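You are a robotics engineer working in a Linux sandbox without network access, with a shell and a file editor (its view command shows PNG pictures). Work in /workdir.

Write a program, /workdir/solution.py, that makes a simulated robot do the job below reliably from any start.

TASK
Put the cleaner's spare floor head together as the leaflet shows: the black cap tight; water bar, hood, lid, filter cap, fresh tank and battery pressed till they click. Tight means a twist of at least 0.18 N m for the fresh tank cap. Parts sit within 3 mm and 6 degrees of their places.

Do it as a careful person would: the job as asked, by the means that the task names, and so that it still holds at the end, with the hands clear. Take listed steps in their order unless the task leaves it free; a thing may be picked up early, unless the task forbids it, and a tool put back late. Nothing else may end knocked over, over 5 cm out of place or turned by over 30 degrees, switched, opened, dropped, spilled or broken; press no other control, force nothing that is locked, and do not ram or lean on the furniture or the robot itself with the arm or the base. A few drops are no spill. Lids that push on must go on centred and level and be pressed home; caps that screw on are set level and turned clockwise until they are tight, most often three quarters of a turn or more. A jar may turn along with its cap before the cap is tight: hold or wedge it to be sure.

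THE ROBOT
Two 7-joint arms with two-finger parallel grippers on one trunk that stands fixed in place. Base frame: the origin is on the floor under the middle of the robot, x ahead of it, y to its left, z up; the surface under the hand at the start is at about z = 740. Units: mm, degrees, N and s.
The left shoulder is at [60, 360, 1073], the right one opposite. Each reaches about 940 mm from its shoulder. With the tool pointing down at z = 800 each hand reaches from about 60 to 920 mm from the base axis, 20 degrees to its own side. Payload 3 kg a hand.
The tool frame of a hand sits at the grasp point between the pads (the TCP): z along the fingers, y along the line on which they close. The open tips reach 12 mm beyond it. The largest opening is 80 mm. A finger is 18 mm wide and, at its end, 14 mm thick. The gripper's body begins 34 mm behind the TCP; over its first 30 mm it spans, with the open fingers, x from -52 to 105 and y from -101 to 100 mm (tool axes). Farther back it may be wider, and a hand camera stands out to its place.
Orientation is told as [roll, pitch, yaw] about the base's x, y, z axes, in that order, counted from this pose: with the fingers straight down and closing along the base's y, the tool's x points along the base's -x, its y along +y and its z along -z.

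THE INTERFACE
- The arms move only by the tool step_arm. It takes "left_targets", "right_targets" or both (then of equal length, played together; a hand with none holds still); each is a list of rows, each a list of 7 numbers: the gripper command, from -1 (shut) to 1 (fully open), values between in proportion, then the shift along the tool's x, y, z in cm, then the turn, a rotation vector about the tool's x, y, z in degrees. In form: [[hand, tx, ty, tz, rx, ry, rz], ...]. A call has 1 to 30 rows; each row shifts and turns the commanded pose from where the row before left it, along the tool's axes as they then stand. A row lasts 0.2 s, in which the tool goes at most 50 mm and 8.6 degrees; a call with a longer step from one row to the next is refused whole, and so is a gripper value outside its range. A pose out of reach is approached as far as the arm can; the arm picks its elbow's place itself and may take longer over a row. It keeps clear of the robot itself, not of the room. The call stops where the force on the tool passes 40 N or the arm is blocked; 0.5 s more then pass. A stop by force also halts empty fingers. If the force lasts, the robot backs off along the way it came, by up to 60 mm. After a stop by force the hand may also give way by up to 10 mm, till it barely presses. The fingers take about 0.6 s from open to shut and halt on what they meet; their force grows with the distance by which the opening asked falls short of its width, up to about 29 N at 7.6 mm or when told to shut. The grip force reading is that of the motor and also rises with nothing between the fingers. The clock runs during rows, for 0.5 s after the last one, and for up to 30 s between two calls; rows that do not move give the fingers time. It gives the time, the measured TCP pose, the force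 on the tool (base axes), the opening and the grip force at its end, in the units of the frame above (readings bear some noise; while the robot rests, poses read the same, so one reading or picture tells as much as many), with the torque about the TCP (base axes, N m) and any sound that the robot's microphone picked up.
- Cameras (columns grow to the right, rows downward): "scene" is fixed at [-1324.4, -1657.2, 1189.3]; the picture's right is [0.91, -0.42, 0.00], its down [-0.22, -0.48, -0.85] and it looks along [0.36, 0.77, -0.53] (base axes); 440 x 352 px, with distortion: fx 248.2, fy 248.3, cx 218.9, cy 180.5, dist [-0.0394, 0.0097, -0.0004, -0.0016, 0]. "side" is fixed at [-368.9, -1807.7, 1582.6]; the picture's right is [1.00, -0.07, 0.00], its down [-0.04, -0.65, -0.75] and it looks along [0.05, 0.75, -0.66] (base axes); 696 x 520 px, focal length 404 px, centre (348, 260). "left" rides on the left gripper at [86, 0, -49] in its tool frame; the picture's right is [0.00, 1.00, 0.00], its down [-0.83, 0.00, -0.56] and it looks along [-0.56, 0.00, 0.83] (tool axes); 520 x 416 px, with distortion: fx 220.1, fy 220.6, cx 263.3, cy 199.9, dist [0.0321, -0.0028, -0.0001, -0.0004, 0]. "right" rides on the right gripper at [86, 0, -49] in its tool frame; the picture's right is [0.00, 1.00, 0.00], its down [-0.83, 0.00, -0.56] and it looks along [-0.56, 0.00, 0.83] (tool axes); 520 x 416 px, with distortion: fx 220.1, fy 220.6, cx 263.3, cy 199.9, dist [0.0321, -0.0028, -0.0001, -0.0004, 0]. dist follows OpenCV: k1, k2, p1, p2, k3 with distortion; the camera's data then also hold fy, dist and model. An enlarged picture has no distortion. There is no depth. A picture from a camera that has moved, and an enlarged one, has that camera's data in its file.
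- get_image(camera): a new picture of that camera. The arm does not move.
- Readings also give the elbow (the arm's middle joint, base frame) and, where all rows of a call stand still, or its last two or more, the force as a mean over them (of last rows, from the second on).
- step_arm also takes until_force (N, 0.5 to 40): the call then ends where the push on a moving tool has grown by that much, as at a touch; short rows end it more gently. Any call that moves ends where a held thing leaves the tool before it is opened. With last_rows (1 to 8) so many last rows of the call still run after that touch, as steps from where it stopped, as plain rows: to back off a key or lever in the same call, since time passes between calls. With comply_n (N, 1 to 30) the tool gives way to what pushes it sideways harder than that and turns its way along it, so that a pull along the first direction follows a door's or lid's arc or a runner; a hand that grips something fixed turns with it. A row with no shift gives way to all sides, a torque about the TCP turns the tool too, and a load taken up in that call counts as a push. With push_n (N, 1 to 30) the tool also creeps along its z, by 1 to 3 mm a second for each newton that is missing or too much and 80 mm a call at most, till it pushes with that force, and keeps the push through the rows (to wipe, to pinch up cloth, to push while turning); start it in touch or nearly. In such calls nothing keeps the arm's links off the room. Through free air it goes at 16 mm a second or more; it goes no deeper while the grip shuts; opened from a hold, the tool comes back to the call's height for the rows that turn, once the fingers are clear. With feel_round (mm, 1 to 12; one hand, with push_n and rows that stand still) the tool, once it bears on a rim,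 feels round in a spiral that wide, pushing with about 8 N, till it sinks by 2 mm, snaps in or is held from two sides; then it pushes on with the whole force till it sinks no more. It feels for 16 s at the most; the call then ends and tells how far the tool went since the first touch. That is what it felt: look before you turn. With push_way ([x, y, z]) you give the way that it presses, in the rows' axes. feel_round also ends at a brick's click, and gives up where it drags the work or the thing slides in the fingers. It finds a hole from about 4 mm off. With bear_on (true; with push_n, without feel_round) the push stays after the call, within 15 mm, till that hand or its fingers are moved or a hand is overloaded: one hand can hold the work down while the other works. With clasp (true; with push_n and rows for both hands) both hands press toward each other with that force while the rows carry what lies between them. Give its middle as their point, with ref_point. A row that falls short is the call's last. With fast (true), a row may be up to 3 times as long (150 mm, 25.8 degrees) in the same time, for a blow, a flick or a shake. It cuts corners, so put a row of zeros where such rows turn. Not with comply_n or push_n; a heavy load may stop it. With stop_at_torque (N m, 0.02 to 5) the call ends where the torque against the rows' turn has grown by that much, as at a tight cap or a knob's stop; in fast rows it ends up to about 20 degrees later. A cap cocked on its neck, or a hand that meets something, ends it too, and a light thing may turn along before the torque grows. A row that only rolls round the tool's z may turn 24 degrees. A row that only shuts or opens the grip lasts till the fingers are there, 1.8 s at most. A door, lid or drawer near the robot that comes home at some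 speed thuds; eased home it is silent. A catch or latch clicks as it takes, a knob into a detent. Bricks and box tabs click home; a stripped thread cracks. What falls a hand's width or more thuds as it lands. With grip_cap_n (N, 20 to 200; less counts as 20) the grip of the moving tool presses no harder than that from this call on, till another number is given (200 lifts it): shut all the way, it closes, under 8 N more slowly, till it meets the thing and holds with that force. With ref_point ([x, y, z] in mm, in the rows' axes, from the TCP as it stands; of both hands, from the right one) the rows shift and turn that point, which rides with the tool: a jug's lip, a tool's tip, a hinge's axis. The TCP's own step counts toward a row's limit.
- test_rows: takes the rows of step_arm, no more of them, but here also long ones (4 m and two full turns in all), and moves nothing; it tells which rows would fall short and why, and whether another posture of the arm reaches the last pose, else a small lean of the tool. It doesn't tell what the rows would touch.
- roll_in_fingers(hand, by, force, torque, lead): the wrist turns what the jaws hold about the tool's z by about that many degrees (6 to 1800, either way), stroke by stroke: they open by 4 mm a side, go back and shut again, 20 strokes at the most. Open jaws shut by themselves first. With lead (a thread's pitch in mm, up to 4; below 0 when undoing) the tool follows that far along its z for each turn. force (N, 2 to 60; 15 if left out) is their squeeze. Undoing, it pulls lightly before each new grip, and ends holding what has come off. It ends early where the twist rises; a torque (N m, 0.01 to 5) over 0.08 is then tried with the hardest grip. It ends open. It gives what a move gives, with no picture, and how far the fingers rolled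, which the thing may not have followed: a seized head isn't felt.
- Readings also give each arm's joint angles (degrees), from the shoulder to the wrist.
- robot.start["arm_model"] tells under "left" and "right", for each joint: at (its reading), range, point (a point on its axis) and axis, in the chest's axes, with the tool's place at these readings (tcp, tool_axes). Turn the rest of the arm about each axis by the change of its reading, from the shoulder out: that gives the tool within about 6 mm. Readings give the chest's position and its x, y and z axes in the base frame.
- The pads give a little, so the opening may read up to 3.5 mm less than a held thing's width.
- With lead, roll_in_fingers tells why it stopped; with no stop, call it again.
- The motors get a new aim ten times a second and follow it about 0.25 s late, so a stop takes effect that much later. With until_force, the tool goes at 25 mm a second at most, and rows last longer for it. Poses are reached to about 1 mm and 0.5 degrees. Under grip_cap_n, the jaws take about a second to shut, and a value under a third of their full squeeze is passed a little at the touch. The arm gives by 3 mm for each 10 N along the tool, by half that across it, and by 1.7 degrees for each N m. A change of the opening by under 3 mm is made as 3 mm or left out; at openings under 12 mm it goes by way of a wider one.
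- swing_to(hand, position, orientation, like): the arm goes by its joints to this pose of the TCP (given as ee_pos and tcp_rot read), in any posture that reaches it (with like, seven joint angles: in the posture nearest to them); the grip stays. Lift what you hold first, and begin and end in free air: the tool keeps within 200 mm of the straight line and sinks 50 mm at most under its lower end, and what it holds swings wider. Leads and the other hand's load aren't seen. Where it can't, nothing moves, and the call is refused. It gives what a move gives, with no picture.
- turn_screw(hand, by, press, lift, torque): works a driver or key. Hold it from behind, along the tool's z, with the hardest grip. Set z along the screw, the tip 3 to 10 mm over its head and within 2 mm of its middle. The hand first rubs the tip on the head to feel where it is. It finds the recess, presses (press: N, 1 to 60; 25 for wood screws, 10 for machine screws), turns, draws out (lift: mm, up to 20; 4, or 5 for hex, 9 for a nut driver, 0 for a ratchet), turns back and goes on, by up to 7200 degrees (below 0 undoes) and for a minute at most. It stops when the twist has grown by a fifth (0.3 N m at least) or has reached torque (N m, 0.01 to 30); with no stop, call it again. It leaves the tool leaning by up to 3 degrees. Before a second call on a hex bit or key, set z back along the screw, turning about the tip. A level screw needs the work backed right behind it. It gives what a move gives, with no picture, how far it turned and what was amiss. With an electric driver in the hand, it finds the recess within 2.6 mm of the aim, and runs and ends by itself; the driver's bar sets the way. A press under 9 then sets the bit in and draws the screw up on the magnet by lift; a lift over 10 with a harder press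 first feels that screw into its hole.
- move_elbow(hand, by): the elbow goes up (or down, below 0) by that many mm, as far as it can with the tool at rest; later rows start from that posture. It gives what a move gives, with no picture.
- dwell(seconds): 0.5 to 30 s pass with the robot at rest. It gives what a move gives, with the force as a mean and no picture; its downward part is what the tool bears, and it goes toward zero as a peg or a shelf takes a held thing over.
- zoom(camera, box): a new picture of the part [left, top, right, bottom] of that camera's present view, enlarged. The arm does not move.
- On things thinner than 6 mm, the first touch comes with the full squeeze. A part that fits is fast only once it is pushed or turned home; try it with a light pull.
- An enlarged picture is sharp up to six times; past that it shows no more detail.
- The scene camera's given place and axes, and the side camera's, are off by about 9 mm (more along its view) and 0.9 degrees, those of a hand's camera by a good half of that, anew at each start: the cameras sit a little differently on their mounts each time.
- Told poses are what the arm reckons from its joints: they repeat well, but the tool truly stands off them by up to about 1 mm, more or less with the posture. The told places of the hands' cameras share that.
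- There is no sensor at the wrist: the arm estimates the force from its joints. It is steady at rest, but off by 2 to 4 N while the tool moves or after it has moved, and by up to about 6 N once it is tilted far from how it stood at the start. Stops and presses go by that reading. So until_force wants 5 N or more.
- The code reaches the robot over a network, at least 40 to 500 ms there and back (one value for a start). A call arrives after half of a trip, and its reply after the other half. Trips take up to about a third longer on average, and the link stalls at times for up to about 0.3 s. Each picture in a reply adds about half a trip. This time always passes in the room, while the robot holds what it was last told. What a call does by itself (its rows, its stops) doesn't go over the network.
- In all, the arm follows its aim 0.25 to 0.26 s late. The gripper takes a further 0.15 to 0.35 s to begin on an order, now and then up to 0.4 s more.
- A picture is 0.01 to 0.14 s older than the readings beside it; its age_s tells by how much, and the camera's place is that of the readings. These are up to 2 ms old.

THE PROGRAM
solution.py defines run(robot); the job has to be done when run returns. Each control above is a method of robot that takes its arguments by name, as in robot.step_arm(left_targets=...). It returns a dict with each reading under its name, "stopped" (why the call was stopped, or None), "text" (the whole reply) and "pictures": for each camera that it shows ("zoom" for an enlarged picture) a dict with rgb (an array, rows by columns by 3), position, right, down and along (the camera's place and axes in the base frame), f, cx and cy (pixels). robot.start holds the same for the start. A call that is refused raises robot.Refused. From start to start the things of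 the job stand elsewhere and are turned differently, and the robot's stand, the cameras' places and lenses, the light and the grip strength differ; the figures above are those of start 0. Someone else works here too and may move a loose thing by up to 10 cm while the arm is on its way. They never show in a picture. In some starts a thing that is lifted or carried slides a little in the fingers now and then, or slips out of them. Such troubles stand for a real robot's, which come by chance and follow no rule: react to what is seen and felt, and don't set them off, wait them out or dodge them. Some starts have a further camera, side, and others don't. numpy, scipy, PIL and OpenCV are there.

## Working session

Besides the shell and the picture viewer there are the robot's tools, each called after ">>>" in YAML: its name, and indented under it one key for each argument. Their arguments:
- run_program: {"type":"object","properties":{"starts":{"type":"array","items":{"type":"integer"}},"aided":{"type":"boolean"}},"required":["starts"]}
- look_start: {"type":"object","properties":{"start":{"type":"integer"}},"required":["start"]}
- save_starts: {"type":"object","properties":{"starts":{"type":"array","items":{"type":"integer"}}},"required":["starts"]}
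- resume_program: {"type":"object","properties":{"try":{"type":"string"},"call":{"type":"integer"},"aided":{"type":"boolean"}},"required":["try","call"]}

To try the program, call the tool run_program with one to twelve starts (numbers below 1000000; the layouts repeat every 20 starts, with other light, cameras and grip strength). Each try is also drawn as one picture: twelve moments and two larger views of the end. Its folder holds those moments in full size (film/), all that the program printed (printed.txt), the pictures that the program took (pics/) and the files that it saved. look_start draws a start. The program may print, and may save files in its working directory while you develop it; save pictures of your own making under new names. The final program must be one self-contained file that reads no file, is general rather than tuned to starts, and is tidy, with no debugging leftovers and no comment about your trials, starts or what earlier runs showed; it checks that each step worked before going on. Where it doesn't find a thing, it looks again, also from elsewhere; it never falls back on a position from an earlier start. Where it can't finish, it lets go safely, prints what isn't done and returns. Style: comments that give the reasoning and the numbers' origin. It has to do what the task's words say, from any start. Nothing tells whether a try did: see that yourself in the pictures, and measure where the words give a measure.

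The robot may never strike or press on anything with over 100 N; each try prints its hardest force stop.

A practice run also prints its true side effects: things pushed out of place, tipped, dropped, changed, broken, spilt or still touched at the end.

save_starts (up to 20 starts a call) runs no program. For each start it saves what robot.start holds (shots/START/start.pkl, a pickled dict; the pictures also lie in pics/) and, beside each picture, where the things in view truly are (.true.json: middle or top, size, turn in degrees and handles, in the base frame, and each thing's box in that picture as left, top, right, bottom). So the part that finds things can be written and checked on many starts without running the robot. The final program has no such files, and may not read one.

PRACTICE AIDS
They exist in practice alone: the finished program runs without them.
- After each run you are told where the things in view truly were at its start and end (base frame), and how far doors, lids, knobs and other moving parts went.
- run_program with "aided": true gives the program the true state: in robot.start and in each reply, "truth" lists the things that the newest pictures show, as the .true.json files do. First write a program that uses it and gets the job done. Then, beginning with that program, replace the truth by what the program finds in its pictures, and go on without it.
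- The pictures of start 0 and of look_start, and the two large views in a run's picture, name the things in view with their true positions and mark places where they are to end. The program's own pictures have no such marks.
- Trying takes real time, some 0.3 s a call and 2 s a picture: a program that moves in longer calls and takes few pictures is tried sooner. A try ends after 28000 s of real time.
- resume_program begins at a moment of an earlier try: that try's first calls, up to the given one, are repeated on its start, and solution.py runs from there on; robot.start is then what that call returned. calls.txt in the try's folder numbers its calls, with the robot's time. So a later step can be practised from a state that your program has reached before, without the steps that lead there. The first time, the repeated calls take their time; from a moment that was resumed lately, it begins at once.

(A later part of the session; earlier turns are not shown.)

```bash
cd /workdir && cat build.py && wc -l src/* && cat src/1_geometry.py src/2_shapes.py
```

```text
"""python3 build.py dev [RUN/state_N.pkl] | final"""
import sys,glob,re
L=''.join(open(f).read() for f in sorted(glob.glob('/workdir/src/[0-9]_*.py'))).split('\n')
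dev='\n'.join(l for l in L if not l.endswith('#FINAL'))
head="import sys; sys.path.insert(0,'/workdir/dev')\nimport hooks\nfrom hooks import attach,say,show,debug,keep,restore\n"
tail="\nhooks.G.update(globals())\n"
open('/workdir/dev/sol.py','w').write(head+dev+tail)
if sys.argv[1]=='final': open('/workdir/solution.py','w').write('\n'.join(re.sub(r'\s*#FINAL$','',l) for l in L if not l.endswith('#DEV')))
elif sys.argv[1]=='dev': open('/workdir/solution.py','w').write(head+dev+tail+(f"hooks.resume({sys.argv[2]!r})\n" if len(sys.argv)>2 and sys.argv[2]!='-' else '')+(open(sys.argv[3]).read() if len(sys.argv)>3 else ''))
    94 src/1_geometry.py
   239 src/2_shapes.py
   453 src/3_vision.py
   246 src/4_arm.py
   188 src/5_parts.py
   869 src/6_job.py
  2089 total
"""Assemble the cleaner's spare floor head.

Every thing of the job has a small solid model. The hand cameras find the things by matching the models'
edges and colours, and the same models tell where the hand has room. Each part is sighted from close by,
gripped, measured in the fingers together with its seat, lowered until it touches, and then proved: by
its click, by the twist that it bears, or by another look. What goes wrong is looked at and tried again.

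Units are mm, degrees and N. A pose is a 4 x 4 matrix, in the base frame unless said otherwise.
"""
import re
from contextlib import suppress
from dataclasses import dataclass, replace
from functools import cached_property

import cv2
import numpy as np
from numpy.linalg import inv, norm
from scipy.spatial import cKDTree
from scipy.spatial.transform import Rotation

# ---------------------------------------------------------------------------------------------- geometry

TABLE = 740.0                       # height of the work top, from the task
TRAY = 4.0                          # a tray's floor lies this much higher
UP = np.array([0, 0, 1.0])
LEVEL = np.eye(3)
DOWN = np.diag([-1.0, 1, -1])       # the tool's axes with the fingers straight down
CORNERS = np.array([[i, j, k] for i in (0, 1) for j in (0, 1) for k in (0, 1)])


def turn(axes, degrees):
    return Rotation.from_euler(axes, degrees, degrees=True).as_matrix()


def spin(vector):
    """Rotation matrix of a rotation vector in degrees."""
    return cv2.Rodrigues(np.radians(np.asarray(vector, float)))[0]


def rotvec(rotation):
    return Rotation.from_matrix(rotation).as_rotvec(degrees=True)


def unit(v):
    return v / np.maximum(norm(v, axis=-1, keepdims=True), 1e-9)


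def swing(a, b):
    """The shortest rotation, as a vector, that takes the direction a to b."""
    across = np.cross(a, b)
    return unit(across) * np.degrees(np.arctan2(norm(across), np.dot(a, b)))


def pose(position=(0, 0, 0), rotation=LEVEL):
    matrix = np.eye(4)
    matrix[:3, :3], matrix[:3, 3] = rotation, position
    return matrix


def nudge(step):
    """The pose of a shift (step[:3]) and a rotation vector (step[3:6])."""
    return pose(step[:3], spin(step[3:6]))


def shifted(place, by):
    return pose(place[:3, 3] + by, place[:3, :3])


def lifted(place, height):
    return shifted(place, UP * height)


def upright(tool):
    """A tool's pose, turned the shortest way to point straight down."""
    return pose(tool[:3, 3], spin(swing(tool[:3, 2], -UP)) @ tool[:3, :3])


def leans(tool):
    """Whether a tool is more than 35 degrees off pointing down."""
    return tool[2, 2] > -.82


def apply(place, points):
    return np.asarray(points, float) @ place[:3, :3].T + place[:3, 3]


def distance(a, b):
    return norm(a[:3, 3] - b[:3, 3])


def angle(a, b):
    return norm(rotvec(a[:3, :3].T @ b[:3, :3]))


# ------------------------------------------------------------------------------------------------ shapes

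class Solid:
    """A skin stretched over a stack of closed rings. Its colours are those of the first end, each band
    and the last end; the colour 'mark' is a print, which gives edges but no surface."""

    def __init__(self, rings, colour, closed=(True, True)):
        self.rings, self.closed = np.array(rings, float), closed
        self.colours = colour if isinstance(colour, list) else [colour] * (len(rings) + 1)

    def at(self, position=(0, 0, 0), rotation=LEVEL):
        rings = self.rings @ rotation.T + position
        return Solid(rings if np.linalg.det(rotation) > 0 else rings[:, ::-1], self.colours, self.closed)

    def normals(self):
        """Outward normals: of the first end, of each band's facets, and of the last end."""
        rings, onward = self.rings, np.roll(self.rings, -1, 1)
        bands = unit(np.cross(onward[:-1] - rings[1:], onward[1:] - rings[:-1]))
        first, last = (unit(np.cross(rings[k], onward[k]).sum(0)) for k in (0, -1))
        return -first, bands, last

    def edges(self):
        """Each edge's two ends, the normals of the two faces that meet in it, and its colour."""
        rings, (first, bands, last) = self.rings, self.normals()
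        # An open end stands on a level surface or lies in one.
        ends = [np.broadcast_to(n if closed else UP, bands[:1].shape) for n, closed in zip((first, last), self.closed)]
        faces = np.concatenate([ends[0], bands, ends[1]])
        pairs = ((rings, rings[:-1]), (np.roll(rings, -1, 1), rings[1:]),
                 (faces[:-1], np.roll(bands, 1, 1)), (faces[1:], bands))
        colours = np.repeat(self.colours[1:] + self.colours[1:-1], rings.shape[1])
        return [np.concatenate(pair).reshape(-1, 3) for pair in pairs] + [colours]

    def patches(self, step):
        """Points about a step apart over each band and closed end, with their normals and colours."""
        rings, onward, (first, bands, last) = self.rings, np.roll(self.rings, -1, 1), self.normals()
        sides = norm(onward - rings, axis=2)
        for k, normals in enumerate(bands):
            counts = (sides[k:k + 2].max(0) / step).astype(int) + 1
            facet = np.repeat(np.arange(len(counts)), counts)
            along = np.concatenate([(np.arange(n) + .5) / n for n in counts])[:, None]
            low, high = (rings[i, facet] * (1 - along) + onward[i, facet] * along for i in (k, k + 1))
            rows = int(norm(rings[k + 1] - rings[k], axis=1).max() / step) + 1
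            points = np.concatenate([low + (high - low) * (i + .5) / rows for i in range(rows)])
            yield points, np.tile(normals[facet], (rows, 1)), np.full(len(points), self.colours[k + 1])
        for k, normal in ((0, first), (-1, last)):
            if self.closed[k]:
                longest = unit((onward[k] - rings[k])[sides[k].argmax()])
                basis = np.array([longest, np.cross(normal, longest)])
                flat = (rings[k] - rings[k, 0]) @ basis.T
                counts = (np.ptp(flat, axis=0) / step).astype(int) + 1
                cell, inside = np.ptp(flat, axis=0) / counts, np.zeros(counts[::-1], np.uint8)
                cv2.fillPoly(inside, [np.round(((flat - flat.min(0)) / cell - .5) * 16).astype(np.int32)], 1, shift=4)
                points = rings[k, 0] + (flat.min(0) + (np.argwhere(inside)[:, ::-1] + .5) * cell) @ basis
                yield points, np.tile(normal, (len(points), 1)), np.full(len(points), self.colours[k])


OPEN = (False, False)


def lathe(profile, colour, closed=(True, True)):
    """A body of revolution about z, from (radius, height) pairs."""
    around = np.arange(32) * np.pi / 16
    return Solid([np.c_[r * np.cos(around), r * np.sin(around), np.full(32, z)] for r, z in profile], colour, closed)


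def block(half_x, half_y, radius, profile, colour, closed=(True, True)):
    """A block with rounded corners, from (inset, height) pairs."""
    rings, around = [], np.linspace(0, np.pi / 2, 6)
    for inset, z in profile:
        r = max(radius - inset, .2)
        corner = np.c_[half_x - inset - r + r * np.cos(around), half_y - inset - r + r * np.sin(around)]
        outline = np.vstack([corner, corner[::-1] * [-1, 1], -corner, corner[::-1] * [1, -1]])
        rings.append(np.c_[outline, np.full(24, z)])
    return Solid(rings, colour, closed)


def prism(section, x0, x1, colour):
    return Solid([[(x, y, z) for y, z in section] for x in (x0, x1)], colour)


def box(x0, x1, y0, y1, z0, z1, colour):
    return prism([(y0, z0), (y1, z0), (y1, z1), (y0, z1)], x0, x1, colour)


def axled(half_profile, colours):
    """A body of revolution about x that is alike at both ends."""
    profile = [(r, -x) for r, x in half_profile[::-1]] + half_profile
    return lathe(profile, colours[:0:-1] + colours).at(rotation=np.array([[0, 0, 1.0], [1, 0, 0], [0, 1, 0]]))


def fork(x0, x1, y0, y1, top, y, half, floor):
    """A wall of the chassis with a flared slot for an axle."""
    return prism([(y0, 8), (y1, 8), (y1, top), (y + half + 3, top), (y + half, top - 5), (y + half, floor),
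                  (y - half, floor), (y - half, top - 5), (y - half - 3, top), (y0, top)], x0, x1, 'slate')


def bay(half_x, half_y, radius, top, wall, colour):
    """A flared rim on the chassis' deck."""
    profile = [(0, 22), (0, top), (.4 * wall, top), (wall, top - wall), (wall, 22)]
    return block(half_x, half_y, radius, profile, colour, OPEN)


def mirrored(*solids):
    return [*solids, *(solid.at(rotation=np.diag([-1.0, 1, 1])) for solid in solids)]


class Model:
    """A thing's solids as points: one each mm along the edges, and one each step over the skin."""

    def __init__(self, solids, step=1.2):
        self.solids, self.step = solids, step
        starts, ends, lefts, rights, colours = map(np.concatenate, zip(*(solid.edges() for solid in solids)))
        lengths = norm(ends - starts, axis=1)
        run = np.cumsum(lengths)
        stations = np.arange(.5, run[-1])
        i = np.searchsorted(run, stations)
        self.tangent = unit(ends - starts)[i]
        self.edge = ends[i] - self.tangent * (run[i] - stations)[:, None]
        self.left, self.right, self.edge_colour = lefts[i], rights[i], colours[i]
        self.sharp = (self.left * self.right).sum(1) < .9       # gentler folds show only as an outline
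        self.printed = self.edge_colour == 'mark'
        self.group = abs(self.tangent).argmax(1) + 3 * self.printed
        patches = [patch for solid in solids if solid.colours[0] != 'mark' for patch in solid.patches(step)]
        self.skin, self.normal, self.colour = map(np.concatenate, zip(*patches))
        self.low, self.high = self.skin.min(0), self.skin.max(0)
        self.middle, self.size = (self.low + self.high) / 2, self.high - self.low
        main = solids[0].colours[-1]
        self.bold = main if main in ('orange', 'red', 'green', 'blue', 'yellow') else None


# Dimensions as measured on the things. A part's origin is the middle of its underside (of a wheel or a
# roller: of its axle), with z up as it is fitted. The chassis' origin lies on the table under its middle;
# its x points to the bay marked DIRTY and its y to the rear.
MODELS = dict(
    chassis=Model([
        block(136, 84, 6, [(0, 8), (0, 21), (1, 22)], 'slate').at((0, 8, 0)),
        box(-4, 4, -122, -75.2, 8, 42, 'slate'),
        *mirrored(
            fork(124.3, 132.1, -130, -58, 52, -102, 5.5, 20), box(132.1, 135.7, -130, -58, 8, 52, 'teal'),
            fork(4, 11.8, -122, -75.2, 42, -102, 5.5, 20),
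            bay(52.8, 6.8, 3, 32, 2, 'slate').at((68, -67, 0)),
            lathe([(8, 22), (8, 34), (5.7, 34), (4.2, 32.5), (4.2, 22)], 'blue', OPEN).at((100, -38, 0)),
            *(solid.at((92, 0, 0)) for solid in mirrored(
                fork(9.1, 17, 91.2, 130, 32, 116, 4.5, 18.5), box(17, 19.9, 91.2, 130, 8, 32, 'slate')))),
        bay(31.7, 51.7, 5.2, 40, 3, 'teal').at((92, 32, 0)),
        bay(29.7, 51.7, 5.2, 40, 3, 'teal').at((-92, 32, 0)),
        bay(25.5, 33.5, 5.1, 36, 3, 'teal').at((0, 14, 0)),
        block(25, 15, 8, [(0, 22), (0, 31.5), (3, 34.5)], 'slate').at((0, 72, 0)),
        lathe([(16, 34.5), (16, 76), (12.9, 76), (11.9, 75), (11.9, 34.5)], 'steel', OPEN).at((0, 72, 0))], 1.5),
    leaflet=Model([box(-212, 212, 0, 1, 0, 300, 'paper').at((0, 0, 3), turn('x', -30)),
                   box(-212, 212, 2, 190, 0, 2, 'paper')], 3),
    wheel=Model([axled([(22.2, 6.6), (20.7, 8.1), (15.1, 8.1), (15.1, 8.2), (4, 8.2), (4, 14), (3, 15)],
                       ['tyre'] * 3 + ['hub'] * 2 + ['steel'] * 3)]),
    roller=Model([axled([(23, 50), (21, 52), (21, 53), (5, 53), (5, 62)],
                        ['fleece'] * 2 + ['teal'] * 2 + ['steel'] * 2)]),
    comb=Model([box(-50, 50, -4, 4, 0, 28, 'orange'),
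                *(box(x - 1.1, x + 1.1, -4, 4, 20, 28, 'mark') for x in np.linspace(-45.7, 45.7, 18))]),
    bar=Model([block(115, 7.1, 2.9, [(0, 10.7), (0, 23.2), (.8, 24)], 'blue'),
               *mirrored(lathe([(3.8, 0), (3.8, 10.7)], 'blue').at((100, 0, 0))),
               *(lathe([(1.4, 24), (1.4, 24.1)], 'mark').at((x, 0, 0)) for x in range(-90, 91, 20))]),
    hood=Model([prism([(-40, 0), (39.5, 0), (39.5, 16.3), (30, 19.7), (15, 21.9), (0, 22.7), (-15, 21.9),
                       (-30, 19.7), (-40, 16.3)], -139.5, 139.5, 'teal'),
                block(22, 10, 4, [(0, 22.7), (0, 36), (2, 38)], 'grey'),
                box(-136.5, 136.5, -36.3, -27.1, 19.4, 20.4, 'white'),
                box(-136.5, 136.5, -41.3, -40, 1, 14.3, 'white')]),
    dirty=Model([block(28, 48, 4.4, [(0, 0), (0, 78), (1.8, 78), (1.8, 4)], 'smoke'),
                 block(28.2, 48.2, 4.4, [(0, 67.6), (0, 73.9)], 'smoke', OPEN)]),
    basket=Model([block(24.3, 44.2, 4, [(0, 0), (0, 23.5), (3, 23.5), (3, 3.8)], 'yellow'),
                  lathe([(4.9, 3.8), (4.9, 64), (2.9, 66)], 'yellow')]),
    float=Model([lathe([(5.6, 0), (16, 0), (16, 23), (15, 24), (7.6, 24), (5.6, 22), (5.6, 0)], 'red', OPEN)]),
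    lid=Model([block(25.8, 45, 3, [(0, 0), (0, 6)], 'lid'), block(28, 48, 5, [(0, 6), (0, 13.8), (.9, 14.7)], 'lid'),
               lathe([(20.9, 14.7), (20.9, 25.3), (19.6, 27), (19.2, 27), (17.9, 25.7), (17.9, 14.7)], 'lid', OPEN)]),
    foam=Model([lathe([(17.3, 0), (17.3, 20.8), (16.1, 22)], 'green')]),
    nipped_foam=Model([lathe([(17.3, 0), (17.3, 20.8), (16.1, 22)], 'green').at(rotation=np.diag([1, .88, 1]))]),
    filter_cap=Model([lathe([(21.5, 24), (21.5, 0), (24.85, 0), (24.85, 26), (23.85, 27)], 'white'),
                      *(lathe([(r + 1.6, 27), (r + 1.6, 27.1), (r, 27.1), (r, 27)], 'mark', OPEN)
                        for r in (4.2, 9.2, 14.2, 19.2))]),
    fresh=Model([block(25.7, 47.6, 7, [(0, 0), (0, 23.7)], 'base'),
                 block(25.7, 47.6, 7, [(0, 23.7), (0, 66.9), (3.1, 70)], 'milk', (False, True)),
                 lathe([(16.8, 70), (16.8, 87.2), (14.1, 87.2), (14.1, 70.1)], 'milk', OPEN).at((0, -23, 0))]),
    sieve=Model([lathe([(13.5, 0), (13.5, 15), (16.55, 15), (16.55, 23), (12.8, 23), (11.8, 22), (11.8, 2)],
                       ['blue', 'mesh'] + ['blue'] * 6)]),
    cap=Model([lathe([(17.2, 22), (17.2, 0), (21, 0), (21, 25.5), (20.5, 26)], 'black')]),
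    battery=Model([block(22.1, 30.1, 4.5, [(0, 0), (0, 40)], 'base'),
                   block(22.1, 30.1, 4.5, [(0, 40), (0, 46.1), (1.9, 48)], 'grey', (False, True)),
                   *(box(-9.9, 9.9, y - 2.8, y + 2.8, 48, 48.3, 'teal') for y in (-19, 19))]))


def hand_boxes(opening):
    """The hand as boxes in the tool frame, (low, high) along x, y and z: each finger from its tip back,
    the body, its plug, the camera and the wrist. From the task's figures and the fingers' own outline."""
    finger = [(-8.8, 8.8, 0, 14.3, -6.5, 12), (-9.5, 9.5, 7.5, 19, -12, -6.5),
              (-10, 10, 10, 22, -17, -12), (-10.5, 10.5, 12.5, 25, -34, -17)]
    half = opening / 2
    boxes = [(x0, x1, y0 + half, y1 + half, z0, z1) for x0, x1, y0, y1, z0, z1 in finger]
    boxes += [(x0, x1, -y1, -y0, z0, z1) for x0, x1, y0, y1, z0, z1 in boxes]
    boxes += [(-23, 23, -102, 102, -55, -34), (-31, 31, -102, 102, -110, -55), (-52, -29, -18, 18, -83, -45),
              (23, 115, -16, 16, -90, -45), (-55, 55, -55, 55, -260, -100)]
    return np.array(boxes, float).reshape(-1, 3, 2)


def corners(boxes):
    return boxes[..., [0, 1, 2], CORNERS]


def gap_to_points(tool, opening, points, enough=10):
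    """How near the hand comes to the points (below 0: how far they reach into it), up to enough."""
    boxes, gap = hand_boxes(opening), enough
    lowest = apply(tool, corners(boxes))[..., 2].min()
    local = apply(inv(tool), points[points[:, 2] > lowest - enough])
    local = local[((local > boxes[:, :, 0].min(0) - enough) & (local < boxes[:, :, 1].max(0) + enough)).all(1)]
    for bounds in boxes:
        near = local[(local[:, 2] > bounds[2, 0] - enough) & (local[:, 2] < bounds[2, 1] + enough)]
        if len(near):
            out = np.maximum(bounds[:, 0] - near, near - bounds[:, 1])
            gap = min(gap, np.where(out.max(1) > 0, norm(np.maximum(out, 0), axis=1), out.max(1)).min())
    return gap


def clearance(tool, opening, points, floor=TABLE + TRAY):
    """The hand's least distance from the points and the floor, here and on its way straight up."""
    gap = apply(tool, corners(hand_boxes(opening)))[..., 2].min() - floor
    for height in (0, 30, 70):
        if gap > 0:
            gap = min(gap, gap_to_points(lifted(tool, height), opening, points))
    return gap


def hands_pass(*hands):
    """Whether two hands, each a (pose, opening), stay 6 mm apart, also as either draws back from the other."""
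    lattice = np.stack(np.meshgrid(*[np.linspace(0, 1, 7)] * 3), -1).reshape(-1, 1, 3)
    for (tool, opening), (other, its_opening) in (hands, hands[::-1]):
        low, high = hand_boxes(its_opening).transpose(2, 0, 1)
        points = apply(other, low + lattice * (high - low)).reshape(-1, 3)
        if any(gap_to_points(tool @ pose((0, 0, -back)), opening, points) < 6 for back in (0, 25, 50)):
            return False
    return True
```

```bash
cd /workdir && cat src/3_vision.py
```

```text
# ------------------------------------------------------------------------------------------------ vision

# A colour is (brightness, red over green, green over blue), all as logarithms, so that shade changes
# only the first. The wooden top fills most of a view and so gives each camera's colour cast.
WOOD = np.array([.26, .37])
COLOURS = dict(
    slate=(4.1, 0, -.02), steel=(4.4, .02, .01), lid=(4.2, .02, 0), black=(3.7, .02, 0), base=(3.8, .01, 0),
    tyre=(4.55, .03, .02), mesh=(4.2, .03, 0), grey=(4.8, -.01, -.01), smoke=(4.65, .01, .05),
    white=(5.1, .02, .04), hub=(5.0, .03, .04), fleece=(5.1, 0, .03), milk=(5.1, .02, -.03), paper=(5.0, .03, .07),
    teal=(4.3, -.7, 0), blue=(4.5, -.37, -.39), orange=(4.3, .6, .6), yellow=(4.4, .17, .9), red=(4.55, .9, .11),
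    green=(4.55, -.65, .49))


def remembered(count):
    """Keeps so many of a method's latest results in its object's dictionary 'known'."""
    def wrap(method):
        def recall(self, *arguments):
            known = self.known.setdefault(method, {})
            known[arguments] = known.pop(arguments) if arguments in known else method(self, *arguments)
            if len(known) > count:
                del known[next(iter(known))]
            return known[arguments]
        return recall
    return wrap


def sample(image, pixels):
    return cv2.remap(image, np.asarray(pixels, np.float32), None, cv2.INTER_LINEAR)


class View:
    """A picture, with its camera's pose and lens."""

    def __init__(self, picture, place=None, cast=(0, 0)):
        self.rgb, self.pose, self.cast = picture['rgb'], place, cast
        self.focus = np.array([picture['f'], picture.get('fy', picture['f'])])
        self.centre = np.array([picture['cx'], picture['cy']])
        self.distortion = picture.get('dist', [0] * 5)
        self.size = np.array(self.rgb.shape[1::-1])
        self.free = np.ones(self.rgb.shape[:2], np.uint8)       # 0 where the hand is in the way
        self.known = {}

    @property
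    def eye(self):
        return self.pose[:3, 3]

    def local(self, points):
        return (np.asarray(points, float) - self.eye) @ self.pose[:3, :3]

    def project(self, points):
        local = self.local(points)
        depth = np.maximum(local[..., 2], 1e-3)
        x, y = local[..., 0] / depth, local[..., 1] / depth
        k1, k2, p1, p2, k3 = self.distortion
        if k1:
            r = np.minimum(x * x + y * y, 4)        # the lens polynomial holds only near the picture
            gain = 1 + r * (k1 + r * (k2 + r * k3))
            x, y = x * gain + 2 * p1 * x * y + p2 * (r + 2 * x * x), y * gain + p1 * (r + 2 * y * y) + 2 * p2 * x * y
        return np.stack([x, y], -1) * self.focus + self.centre

    def inside(self, pixels, margin=0):
        return ((pixels >= margin) & (pixels <= self.size - 1 - margin)).all(-1)

    def is_free(self, pixels):
        column, row = pixels.round().astype(int).T
        return self.free[row, column] > 0

    def blank(self, points):
        """Leave out what the hull of the points hides."""
        points = points[self.local(points)[:, 2] > 1]
        if len(points):
            cv2.fillConvexPoly(self.free, cv2.convexHull(self.project(points).round().astype(np.int32)), 0)

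    @cached_property
    def smooth(self):
        return cv2.GaussianBlur(self.rgb.astype(np.float32), (0, 0), .7)

    @cached_property
    def contrast(self):
        """What edges are sought in: log brightness and two log colour ratios, with dark grain damped."""
        return np.log(self.smooth + 20) @ np.float32([[.33, 1.2, 0], [.34, -1.2, -1.2], [.33, 0, 1.2]])

    @cached_property
    def tones(self):
        return np.log(self.smooth + 8) @ np.float32([[1 / 3, 1, 0], [1 / 3, -1, 1], [1 / 3, 0, -1]])

    def colour_cast(self):
        """How far the commonest tint near that of wood is off it, found by mean shift."""
        tints, mode = self.tones[self.free > 0][:, 1:], WOOD + .04
        for width in (.1, .08, .06, .05, .04, .04, .04):
            weights = np.exp(-((tints - mode) ** 2).sum(1) / 2 / width ** 2)
            mode = np.average(tints, 0, weights * (tints.sum(1) > mode.sum() - .15) + 1e-12)   # the trays are paler
        return mode - WOOD

    def tint_along(self, tint):
        """Each pixel's tint along a given one, and across it."""
        a, b = unit(np.array(tint))
        tints = self.tones[..., 1:] - self.cast
        return tints @ [a, b], tints @ [b, -a]

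    @cached_property
    def ground(self):
        """How well each pixel passes for wood or tray, plus a little for anything else."""
        along, across = self.tint_along(WOOD)
        return .05 + np.exp(-(((along - np.clip(along, .15, .5)) / .04) ** 2 + (across / .045) ** 2
                              + ((self.tones[..., 0] - 4.65) / .5) ** 2) / 2)

    @remembered(4)
    def likeness(self, colour):
        """From 0 to 1 for each pixel: how much better it passes for this colour than for the ground."""
        brightness, *tint = COLOURS[colour]
        strength, darker = norm(tint), self.tones[..., 0] - brightness
        if strength < .2:
            miss = (((self.tones[..., 1:] - self.cast - tint) / .05) ** 2).sum(-1) + (darker / .35) ** 2
        else:
            # Gloss pales a strong colour, but pale orange would be wood.
            along, across = self.tint_along(tint)
            allowed = np.clip(along, strength * (.8 if colour == 'orange' else .45), 2 * strength)
            miss = ((along - allowed) / .06) ** 2 + (across / (.04 + .12 * abs(along))) ** 2 + (darker / .8) ** 2
        like = np.exp(-miss / 2)
        return (like / (like + self.ground)).astype(np.float32)

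    def depth_map(self, points, cell):
        """The distance to the nearest of the points, in square cells of so many pixels."""
        pixels = self.project(points)
        seen = self.inside(pixels)
        column, row = (pixels[seen] / cell).astype(int).T
        width, height = (self.size / cell).astype(int) + 1
        nearest = np.full(width * height, 1e4, np.float32)
        np.minimum.at(nearest, row * width + column, norm(points[seen] - self.eye, axis=1).astype(np.float32))
        return nearest.reshape(height, width)

    def cover(self, points):
        """A depth map, in cells of 2 pixels, of a sparse cloud whose points are spread to 2.5 mm."""
        points = points[self.local(points)[:, 2] > 20]
        spread = 2.5 * self.focus[0] / self.local(points)[:, 2] / 2
        spread = np.ceil(1.3 ** np.ceil(np.log(spread) / np.log(1.3))).astype(int)     # a few sizes do
        nearest = self.depth_map(points[:0], 2)
        for size in np.unique(spread):
            depths = self.depth_map(points[spread == size], 2)
            nearest = np.minimum(nearest, cv2.erode(depths, np.ones((size, size), np.uint8)))
        return nearest

    def visible_edges(self, model, place, cover=None):
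        """The model's edge points, about 4 pixels apart, that nothing hides: itself, the cover or the hand."""
        points, sight = apply(place, model.edge), apply(inv(place), self.eye) - model.edge
        pixels, ranges, sight = self.project(points), norm(sight, axis=1), unit(sight)
        left, right = (model.left * sight).sum(1), (model.right * sight).sum(1)
        i = np.flatnonzero(np.where(model.sharp, np.maximum(left, right) > .03, left * right < 0)
                           & self.inside(pixels, 3) & (abs((model.tangent * sight).sum(1)) < .95))
        if not len(i):
            return i
        scale = self.focus[0] / max(np.percentile(self.local(points[i])[:, 2], 10), 20)
        i, cell = i[::max(1, int(4 / scale))], 1.25 * model.step * scale
        own = cv2.dilate(self.depth_map(apply(place, model.skin - .4 * model.normal), cell),
                         cv2.getStructuringElement(cv2.MORPH_CROSS, (3, 3)))
        seen = self.is_free(pixels[i]) & (ranges[i] < own[tuple((pixels[i, ::-1] / cell).astype(int).T)] + 1)
        if cover is not None:
            seen &= ranges[i] < cover[tuple((pixels[i, ::-1] / 2).astype(int).T)] + 6
        return i[seen]

    def find_edges(self, points, tangents, reach, keep=10):
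        """Search across each model edge, so many mm either way, for the strongest edges of the picture.
        Gives the direction of search in space, the finds' offsets and strengths, and the mm in a pixel."""
        pixels = self.project(points)
        slope = np.stack([self.project(points + step) - pixels for step in np.eye(3) * .1], -1) * 10
        along = unit(np.einsum('nij,nj->ni', slope, tangents))
        across = along[:, ::-1] * [1, -1]
        direction = np.einsum('ni,nij->nj', across, slope)
        grain = 1 / norm(direction, axis=1)
        half = max(int(np.ceil(reach / np.median(grain))), 2) + 2
        steps = np.arange(-half, half + 1)
        line = pixels[:, None] + across[:, None] * steps[:, None]
        profile = sum(cv2.remap(self.contrast, (line + along[:, None] * side).astype(np.float32), None,
                                cv2.INTER_LINEAR, borderMode=cv2.BORDER_REPLICATE) for side in (-1.5, 0, 1.5)) / 3
        rise = norm(profile[:, 2:] - profile[:, :-2], axis=2)
        before, peak, after = rise[:, :-2], rise[:, 1:-1], rise[:, 2:]
        # A step of 6 % counts half; beyond that, contrast tells little more.
        strength = np.where((peak > before) & (peak >= after), peak ** 2 / (peak ** 2 + .06 ** 2), 0)
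        offset = (steps[2:-2] + .5 * (before - after) / np.minimum(before - 2 * peak + after, -1e-6)) * grain[:, None]
        strength, offset = (np.pad(x, ((0, 0), (0, keep))) for x in (strength, np.where(strength > 0, offset, 0)))
        best = np.argsort(-strength, 1)[:, :keep]
        return unit(direction), np.take_along_axis(offset, best, 1), np.take_along_axis(strength, best, 1), grain


def balanced(groups):
    """Weights by which a thing's few end edges count nearly as much as its many long ones."""
    weights = (np.bincount(groups)[groups] + 3.0) ** -.75
    return weights / weights.sum()


def agreement(slopes, offsets, strengths, weights, reach, tolerance):
    """A quick function that tells, for many trial moves at once, the share of edges that they meet."""
    some = slice(None, None, len(slopes) // 600 + 1)
    slopes, weights = slopes[some], weights[some] / weights[some].sum()
    grid = np.arange(-reach - tolerance, reach + tolerance, tolerance / 3)
    table = (strengths[some, :, None] * np.exp(-((offsets[some, :, None] - grid) / tolerance) ** 2 / 2)).max(1)

    def share(moves):
        cells = np.clip(((moves @ slopes.T - grid[0]) * 3 / tolerance + .5).astype(int), 0, len(grid) - 1)
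        return table[np.arange(len(slopes)), cells] @ weights
    return share


def best_move(share, spread):
    """A random search, ever narrower about the best trials, with a slight liking for small moves."""
    def score(moves):
        return share(moves) - .004 * ((moves / spread) ** 2).sum(-1)
    random = np.random.default_rng(0)
    moves = random.normal(size=(3000, 6)) * spread * random.uniform(.2, 1.5, (3000, 1))
    moves = moves[np.argsort(-score(moves))[:24]]
    for width in (.4, .25, .15, .08):
        trials = moves[:, None] + random.normal(size=(24, 60, 6)) * spread * width * np.linspace(0, 1.5, 60)[:, None]
        moves = trials[np.arange(24), score(trials).argmax(1)]
    return moves[score(moves).argmax()]


def refine(slopes, offsets, strengths, grain, spread, expected, widths):
    """Least squares with soft matches, over narrowing widths. Gives the move and how well each edge is met."""
    move, prior = np.zeros(len(spread)), np.diag(1 / np.square(spread))
    for width in widths:
        variance = width ** 2 + (grain / 2) ** 2
        match = strengths * np.exp(-(offsets - (slopes @ move)[:, None]) ** 2 / (2 * variance[:, None]))
        total = match.sum(1)
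        # An edge may have no match at all (0.15); neighbours along an edge err together (0.1).
        weight = .1 * total / (total + .15) / variance
        target = (match * offsets).sum(1) / np.maximum(total, 1e-12)
        move = np.linalg.solve((slopes.T * weight) @ slopes + prior, slopes.T @ (weight * target) + prior @ expected)
    return move, match.max(1)


def model_edges(view, model, place, cover, reach):
    """find_edges for a model. Also gives the points, and their groups for weighing."""
    i = view.visible_edges(model, place, cover)
    if len(i) < 8:
        return None
    points, sight = apply(place, model.edge[i]), apply(inv(place), view.eye) - model.edge[i]
    direction, offsets, strengths, grain = view.find_edges(points, model.tangent[i] @ place[:3, :3].T, reach)
    outline = (((model.left[i] * sight).sum(1) > 0) != ((model.right[i] * sight).sum(1) > 0)) & ~model.printed[i]
    if model.bold:
        # A bold colour has to end at the outline: that tells a comb's end from its teeth.
        outward = np.sign(((model.left[i] + model.right[i]) @ place[:3, :3].T * direction).sum(1))
        step = (outward * np.maximum(2.5 * grain, 1))[:, None]
        beside = (points[:, None] + direction[:, None] * at[..., None] for at in (offsets - step, offsets + step))
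        inner, outer = (sample(view.likeness(model.bold), view.project(side)) for side in beside)
        coloured = outline & (model.edge_colour[i] == model.bold)
        strengths[coloured] *= np.clip(.25 + 1.5 * (inner - outer), .2, 1)[coloured]
    return points, direction, offsets, strengths, grain, model.group[i] + 6 * outline


def fit(things, views, spread, reach, fine, hiding=None, frame=None):
    """Lay things, (model, pose) pairs that move as one, on the pictures' edges.

    spread is how far they may be off (x, y, z and turns about them, in the given frame), reach how far
    edges are sought, fine the last matching width, and hiding a cloud of what may stand before them.
    Gives the move, to be put before their poses, and the share of edges met: about a half to three
    quarters for a thing that is there, a quarter or less by chance."""
    model, place = things[0]
    frame = pose(apply(place, model.middle)) if frame is None else frame
    # A seventh unknown lets the model grow by its own error, a quarter mm, which would else read as depth.
    spread, moved, move = np.r_[spread, .25 / norm(model.size)], np.zeros(7), np.eye(4)
    covers = [None if hiding is None else view.cover(hiding) for view in views]
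    tolerance = max(reach / 8, 1.5 * fine)
    for stage, span in enumerate((reach, 2.5 * tolerance, 3 * fine)):
        rows = []
        for view, cover in zip(views, covers):
            for model, place in things:
                found = model_edges(view, model, move @ place, cover, span)
                if found:
                    points, direction, *finds = found
                    turning = np.radians(np.cross(points - frame[:3, 3], direction))
                    growing = ((points - apply(move @ place, model.middle)) * direction).sum(1)
                    rows.append((np.c_[direction @ frame[:3, :3], turning @ frame[:3, :3], growing], *finds))
        if not rows:
            return move, 0.0
        slopes, offsets, strengths, grain, groups = map(np.concatenate, zip(*rows))
        if stage == 0:
            share = agreement(slopes[:, :6], offsets, strengths, balanced(groups), reach, tolerance)
            step = best_move(share, spread[:6])
        else:
            step, met = refine(slopes, offsets, strengths, grain, spread, -moved, np.linspace(span / 3, fine, 4))
        moved[:6] += step[:6]
        move = frame @ nudge(step) @ inv(frame) @ move
    return move, met @ balanced(groups)


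def colour_match(model, place, views, region=True):
    """From 0 to 1: how well the pictures show the model's colours, over a region of its skin.
    Small patches count by the root of their area, so that a stripe or a band matters."""
    some = np.flatnonzero(np.broadcast_to(region, len(model.skin)))
    some = some[::len(some) // 700 + 1]
    points, normals, sums = apply(place, model.skin[some]), model.normal[some] @ place[:3, :3].T, {}
    for view in views:
        pixels, facing = view.project(points), (unit(view.eye - points) * normals).sum(1)
        i = np.flatnonzero(view.inside(pixels, 1) & (facing > 0))
        if len(i):
            cell = 2.5 * view.focus[0] / max(view.local(points[i])[:, 2].mean(), 20)
            nearest = view.depth_map(apply(place, model.skin), cell)[tuple((pixels[i, ::-1] / cell).astype(int).T)]
            i = i[(norm(points[i] - view.eye, axis=1) < nearest + 5) & view.is_free(pixels[i])]
        for colour in set(model.colour[some[i]]):
            j = i[model.colour[some[i]] == colour]
            like = view.likeness(colour)[tuple(pixels[j, ::-1].round().astype(int).T)]
            sums[colour] = sums.get(colour, 0) + np.array([like @ facing[j], facing[j].sum()])
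    total = sum(area ** .5 for _, area in sums.values()) + 1e-9
    return sum(like / area ** .5 for like, area in sums.values()) / total


def explained(model, place, view):
    """The share of the picture's strong edges, within a model's outline, that lie on edges of the model.
    An upturned cap meets all the edges of an upright one, and shows its hollow besides."""
    rise = sum((cv2.Sobel(view.contrast, -1, *order, scale=.25) ** 2).sum(-1) for order in ((1, 0), (0, 1)))
    outline, lines = np.zeros((2, *rise.shape), np.uint8)
    cv2.fillConvexPoly(outline, cv2.convexHull(view.project(apply(place, model.skin[::5])).astype(np.int32)), 1)
    pixels = view.project(apply(place, model.edge[view.visible_edges(model, place)]))
    lines[tuple(pixels[:, ::-1].round().astype(int).T)] = 1
    width = max(int(2 * view.focus[0] / norm(view.eye - place[:3, 3])) + 1, 5)      # 1 mm to either side
    strong = (rise > .15 ** 2) * outline * view.free
    return (strong * cv2.dilate(lines, np.ones((width, width)))).sum() / (strong.sum() + 1)


class Sweep:
    """Pictures from above, laid onto level planes over a stretch of the table. What truly lies in a plane
    falls on the same cells in all of them, so a model can be slid over the stack to find its like."""
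    CELL, PLANES_APART = 3.0, 6.0

    def __init__(self, views, low, high):
        self.views, self.low = views, np.array(low, float)
        self.xy = np.stack(np.meshgrid(*(np.arange(a, b, self.CELL) for a, b in zip(low, high)), indexing='ij'), -1)
        self.shape, self.known = self.xy.shape[:2], {}

    @remembered(2)
    def grain(self, colour):
        """Each view's edges as complex numbers of twice their angle, so that dark-light and light-dark are
        alike. Given a colour, only its outline counts, and no pattern within."""
        grains = []
        for view in self.views:
            image = .5 * view.likeness(colour) if colour else view.contrast
            dx, dy = (np.atleast_3d(cv2.Sobel(image, -1, *order, scale=.25)) for order in ((1, 0), (0, 1)))
            edges = ((dx + 1j * dy) ** 2).sum(-1)
            edges /= abs(edges) + .1 ** 2
            blur = max(.6, 1.3 * view.focus[0] / (view.eye[2] - TABLE))
            grains.append(cv2.GaussianBlur(np.dstack([edges.real, edges.imag]).astype(np.float32), (0, 0), blur))
        return grains

    @remembered(4)
    def plane(self, level):
        """Each view's pixels for the cells of a plane, and its say there: the steeper, the more."""
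        points = np.dstack([self.xy, np.full(self.shape, TABLE + level * self.PLANES_APART)])
        pixels = [view.project(points).astype(np.float32) for view in self.views]
        says = [sample(view.free.astype(np.float32), at) * (unit(view.eye - points)[..., 2] ** 4).astype(np.float32)
                for view, at in zip(self.views, pixels)]
        return pixels, says / (sum(says) + .05)

    @remembered(24)
    def edges(self, level, colour):
        total = 0
        for grain, pixels, say in zip(self.grain(colour), *self.plane(level)):
            edges = sample(grain, pixels) @ np.complex64([1, 1j])
            normal = np.sqrt(edges)
            x, y = (d[..., 0] * normal.real + d[..., 1] * normal.imag for d in np.gradient(pixels, axis=(0, 1)))
            total = total + say * abs(edges) * (x + 1j * y) ** 2 / (x * x + y * y + 1e-9)
        return total

    @remembered(24)
    def likeness(self, level, colour):
        return sum(say * sample(view.likeness(colour), pixels)
                   for view, pixels, say in zip(self.views, *self.plane(level)))

    def covered(self, points, margin=0):
        """The cells under the hull of the points, and a margin of so many round it."""
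        cells = ((points[:, :2] - self.low) / self.CELL).round().astype(np.int32)
        mask = cv2.fillConvexPoly(np.zeros(self.shape, np.uint8), cv2.convexHull(cells[:, ::-1].copy()), 1)
        return cv2.dilate(mask, np.ones((2 * margin + 1,) * 2)) > 0

    def scan(self, model, rest, floor, yaws):
        """Slide the model, resting so at this height, over all cells in each yaw of a range. Gives the
        best score for each cell, and a function for the pose that goes with it."""
        skin = model.skin @ rest.T
        foot = np.r_[(skin.min(0) + skin.max(0))[:2] / 2, skin[:, 2].min() - floor]
        skin, edge, tangent = skin - foot, model.edge @ rest.T - foot, model.tangent @ rest.T
        radius = norm(skin[:, :2], axis=1).max()

        # Of what shows from above, 90 edge points and 50 of the skin stand for the model.
        def column(points):
            return tuple((points[:, :2] / 2 + radius / 2 + 2).round().astype(int).T)
        top = np.zeros((int(radius) + 6,) * 2)
        np.maximum.at(top, column(skin), skin[:, 2])
        left, right = model.left @ rest[2], model.right @ rest[2]
        lines = np.flatnonzero(np.where(model.sharp, np.maximum(left, right) > .3, (left > 0) != (right > 0))
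                               & ~model.printed & (abs(tangent[:, 2]) < .6) & (edge[:, 2] < floor + 130)
                               & (edge[:, 2] > cv2.erode(top, np.ones((3, 3)))[column(edge)] - 1))
        lines = lines[np.searchsorted(np.cumsum(balanced(model.group[lines])), np.linspace(.005, .995, 90))]
        faces = np.flatnonzero((model.normal @ rest[2] > .3) & (skin[:, 2] > top[column(skin)] - 3 - model.step)
                               & (skin[:, 2] < floor + 130))
        faces = np.random.default_rng(0).choice(faces, 50)
        margin, padded = int(radius / self.CELL) + 2, {}

        def under(point, layer, colour):
            level = round((point[2] - TABLE) / self.PLANES_APART)
            key = layer, level, colour
            if key not in padded:
                padded[key] = np.pad(layer(level, colour), margin)
            i, j = (point[:2] / self.CELL).round().astype(int) + margin
            return padded[key][i:i + self.shape[0], j:j + self.shape[1]]
        best, best_yaw = np.full(self.shape, -1.0), np.zeros(self.shape)
        step = np.clip(230 / radius, 2, 12)        # the model's rim moves 4 mm from one yaw to the next
        for yaw in np.linspace(*yaws, int(np.ptp(yaws) / step) + 1, endpoint=False):
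            turned = turn('z', yaw).T
            normals = (-(tangent[lines] @ turned @ [1, -1j, 0]) ** 2).astype(np.complex64)
            edges = np.max([sum(under(point, self.edges, c) * n for point, n in zip(edge[lines] @ turned, normals)).real
                            for c in {None, model.bold}], 0)
            colours = sum(under(point, self.likeness, c) for point, c in zip(skin[faces] @ turned, model.colour[faces]))
            score = edges / len(lines) * (colours / len(faces) + .2)
            best_yaw[score > best], best = yaw, np.maximum(best, score)
        return best, lambda i, j: pose([*self.xy[i, j], 0], turn('z', best_yaw[i, j])) @ pose(-foot, rest)


# The hand camera in the tool frame as the task gives it, and the ends of the straight edges of a finger
# that it sees, with the fingers shut.
MOUNT = pose((86, 0, -49), turn('xyz', [-34.23, 0, 90]))
FINGER_EDGES = np.array([
    [(6.8, 2.1, 11), (8.1, 11.9, 10.4)], [(9.3, 9.2, 9), (9.55, 9.15, -4)],
    [(7.5, 7.75, -6.4), (-8, 7.75, -6.4)], [(-8.05, 2, -5.9), (-8.1, 6.5, -6)],
    [(9.35, 14.2, 7.5), (9.45, 14.2, -4.5)], [(9.55, 15.5, -6.35), (10.85, 23.5, -20.3)],
    [(-8.25, 7.75, -6.45), (-9, 12.95, -15.45)], [(11.05, 25, -23), (11.05, 25.05, -29)]])


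def find_mount(shots):
    """Where the camera truly sits on the hand, from (view, opening) pairs that show the fingers. It may be
    some 6 mm and 0.6 degrees off its given place, far more than the seats allow. Also gives the share met."""
    def finds(mount, reach):
        rows = []
        for view, opening in shots:
            starts, ends = (np.r_[x, x * [1, -1, 1]] for x in (FINGER_EDGES + [0, opening / 2, 0]).transpose(1, 0, 2))
            points = np.concatenate([starts + t * (ends - starts) for t in np.linspace(.05, .95, 10)])
            view.pose = mount
            seen = view.inside(view.project(points), 3)
            direction, *rest = view.find_edges(points[seen], np.tile(unit(ends - starts), (10, 1))[seen], reach, 14)
            direction = direction @ mount[:3, :3]
            rows.append((-np.c_[direction, np.radians(np.cross(view.local(points[seen]), direction))], *rest))
        return [np.concatenate(x) for x in zip(*rows)]
    slopes, offsets, strengths, _ = finds(MOUNT, 22)
    shifts = np.stack(np.meshgrid(*[np.arange(-19.5, 20, 1.5)] * 3), -1).reshape(-1, 3)
    share = agreement(slopes[:, :3], offsets, strengths, np.ones(len(slopes)), 22, 1.0)
    mount = MOUNT @ pose(shifts[share(shifts).argmax()])
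    for reach, widths in ((3, (1.5, 1.2, 1, 1)), (2, (.8, .6, .5, .5)), (1.5, (.5, .4, .3)),
                          (1, (.3, .2, .15)), (1, (.15, .1, .1, .1))):
        given = inv(mount) @ MOUNT
        step, met = refine(*finds(mount, reach), [6] * 3 + [.6] * 3, np.r_[given[:3, 3], rotvec(given[:3, :3])], widths)
        mount = mount @ nudge(step)
    return mount, met.mean()
```

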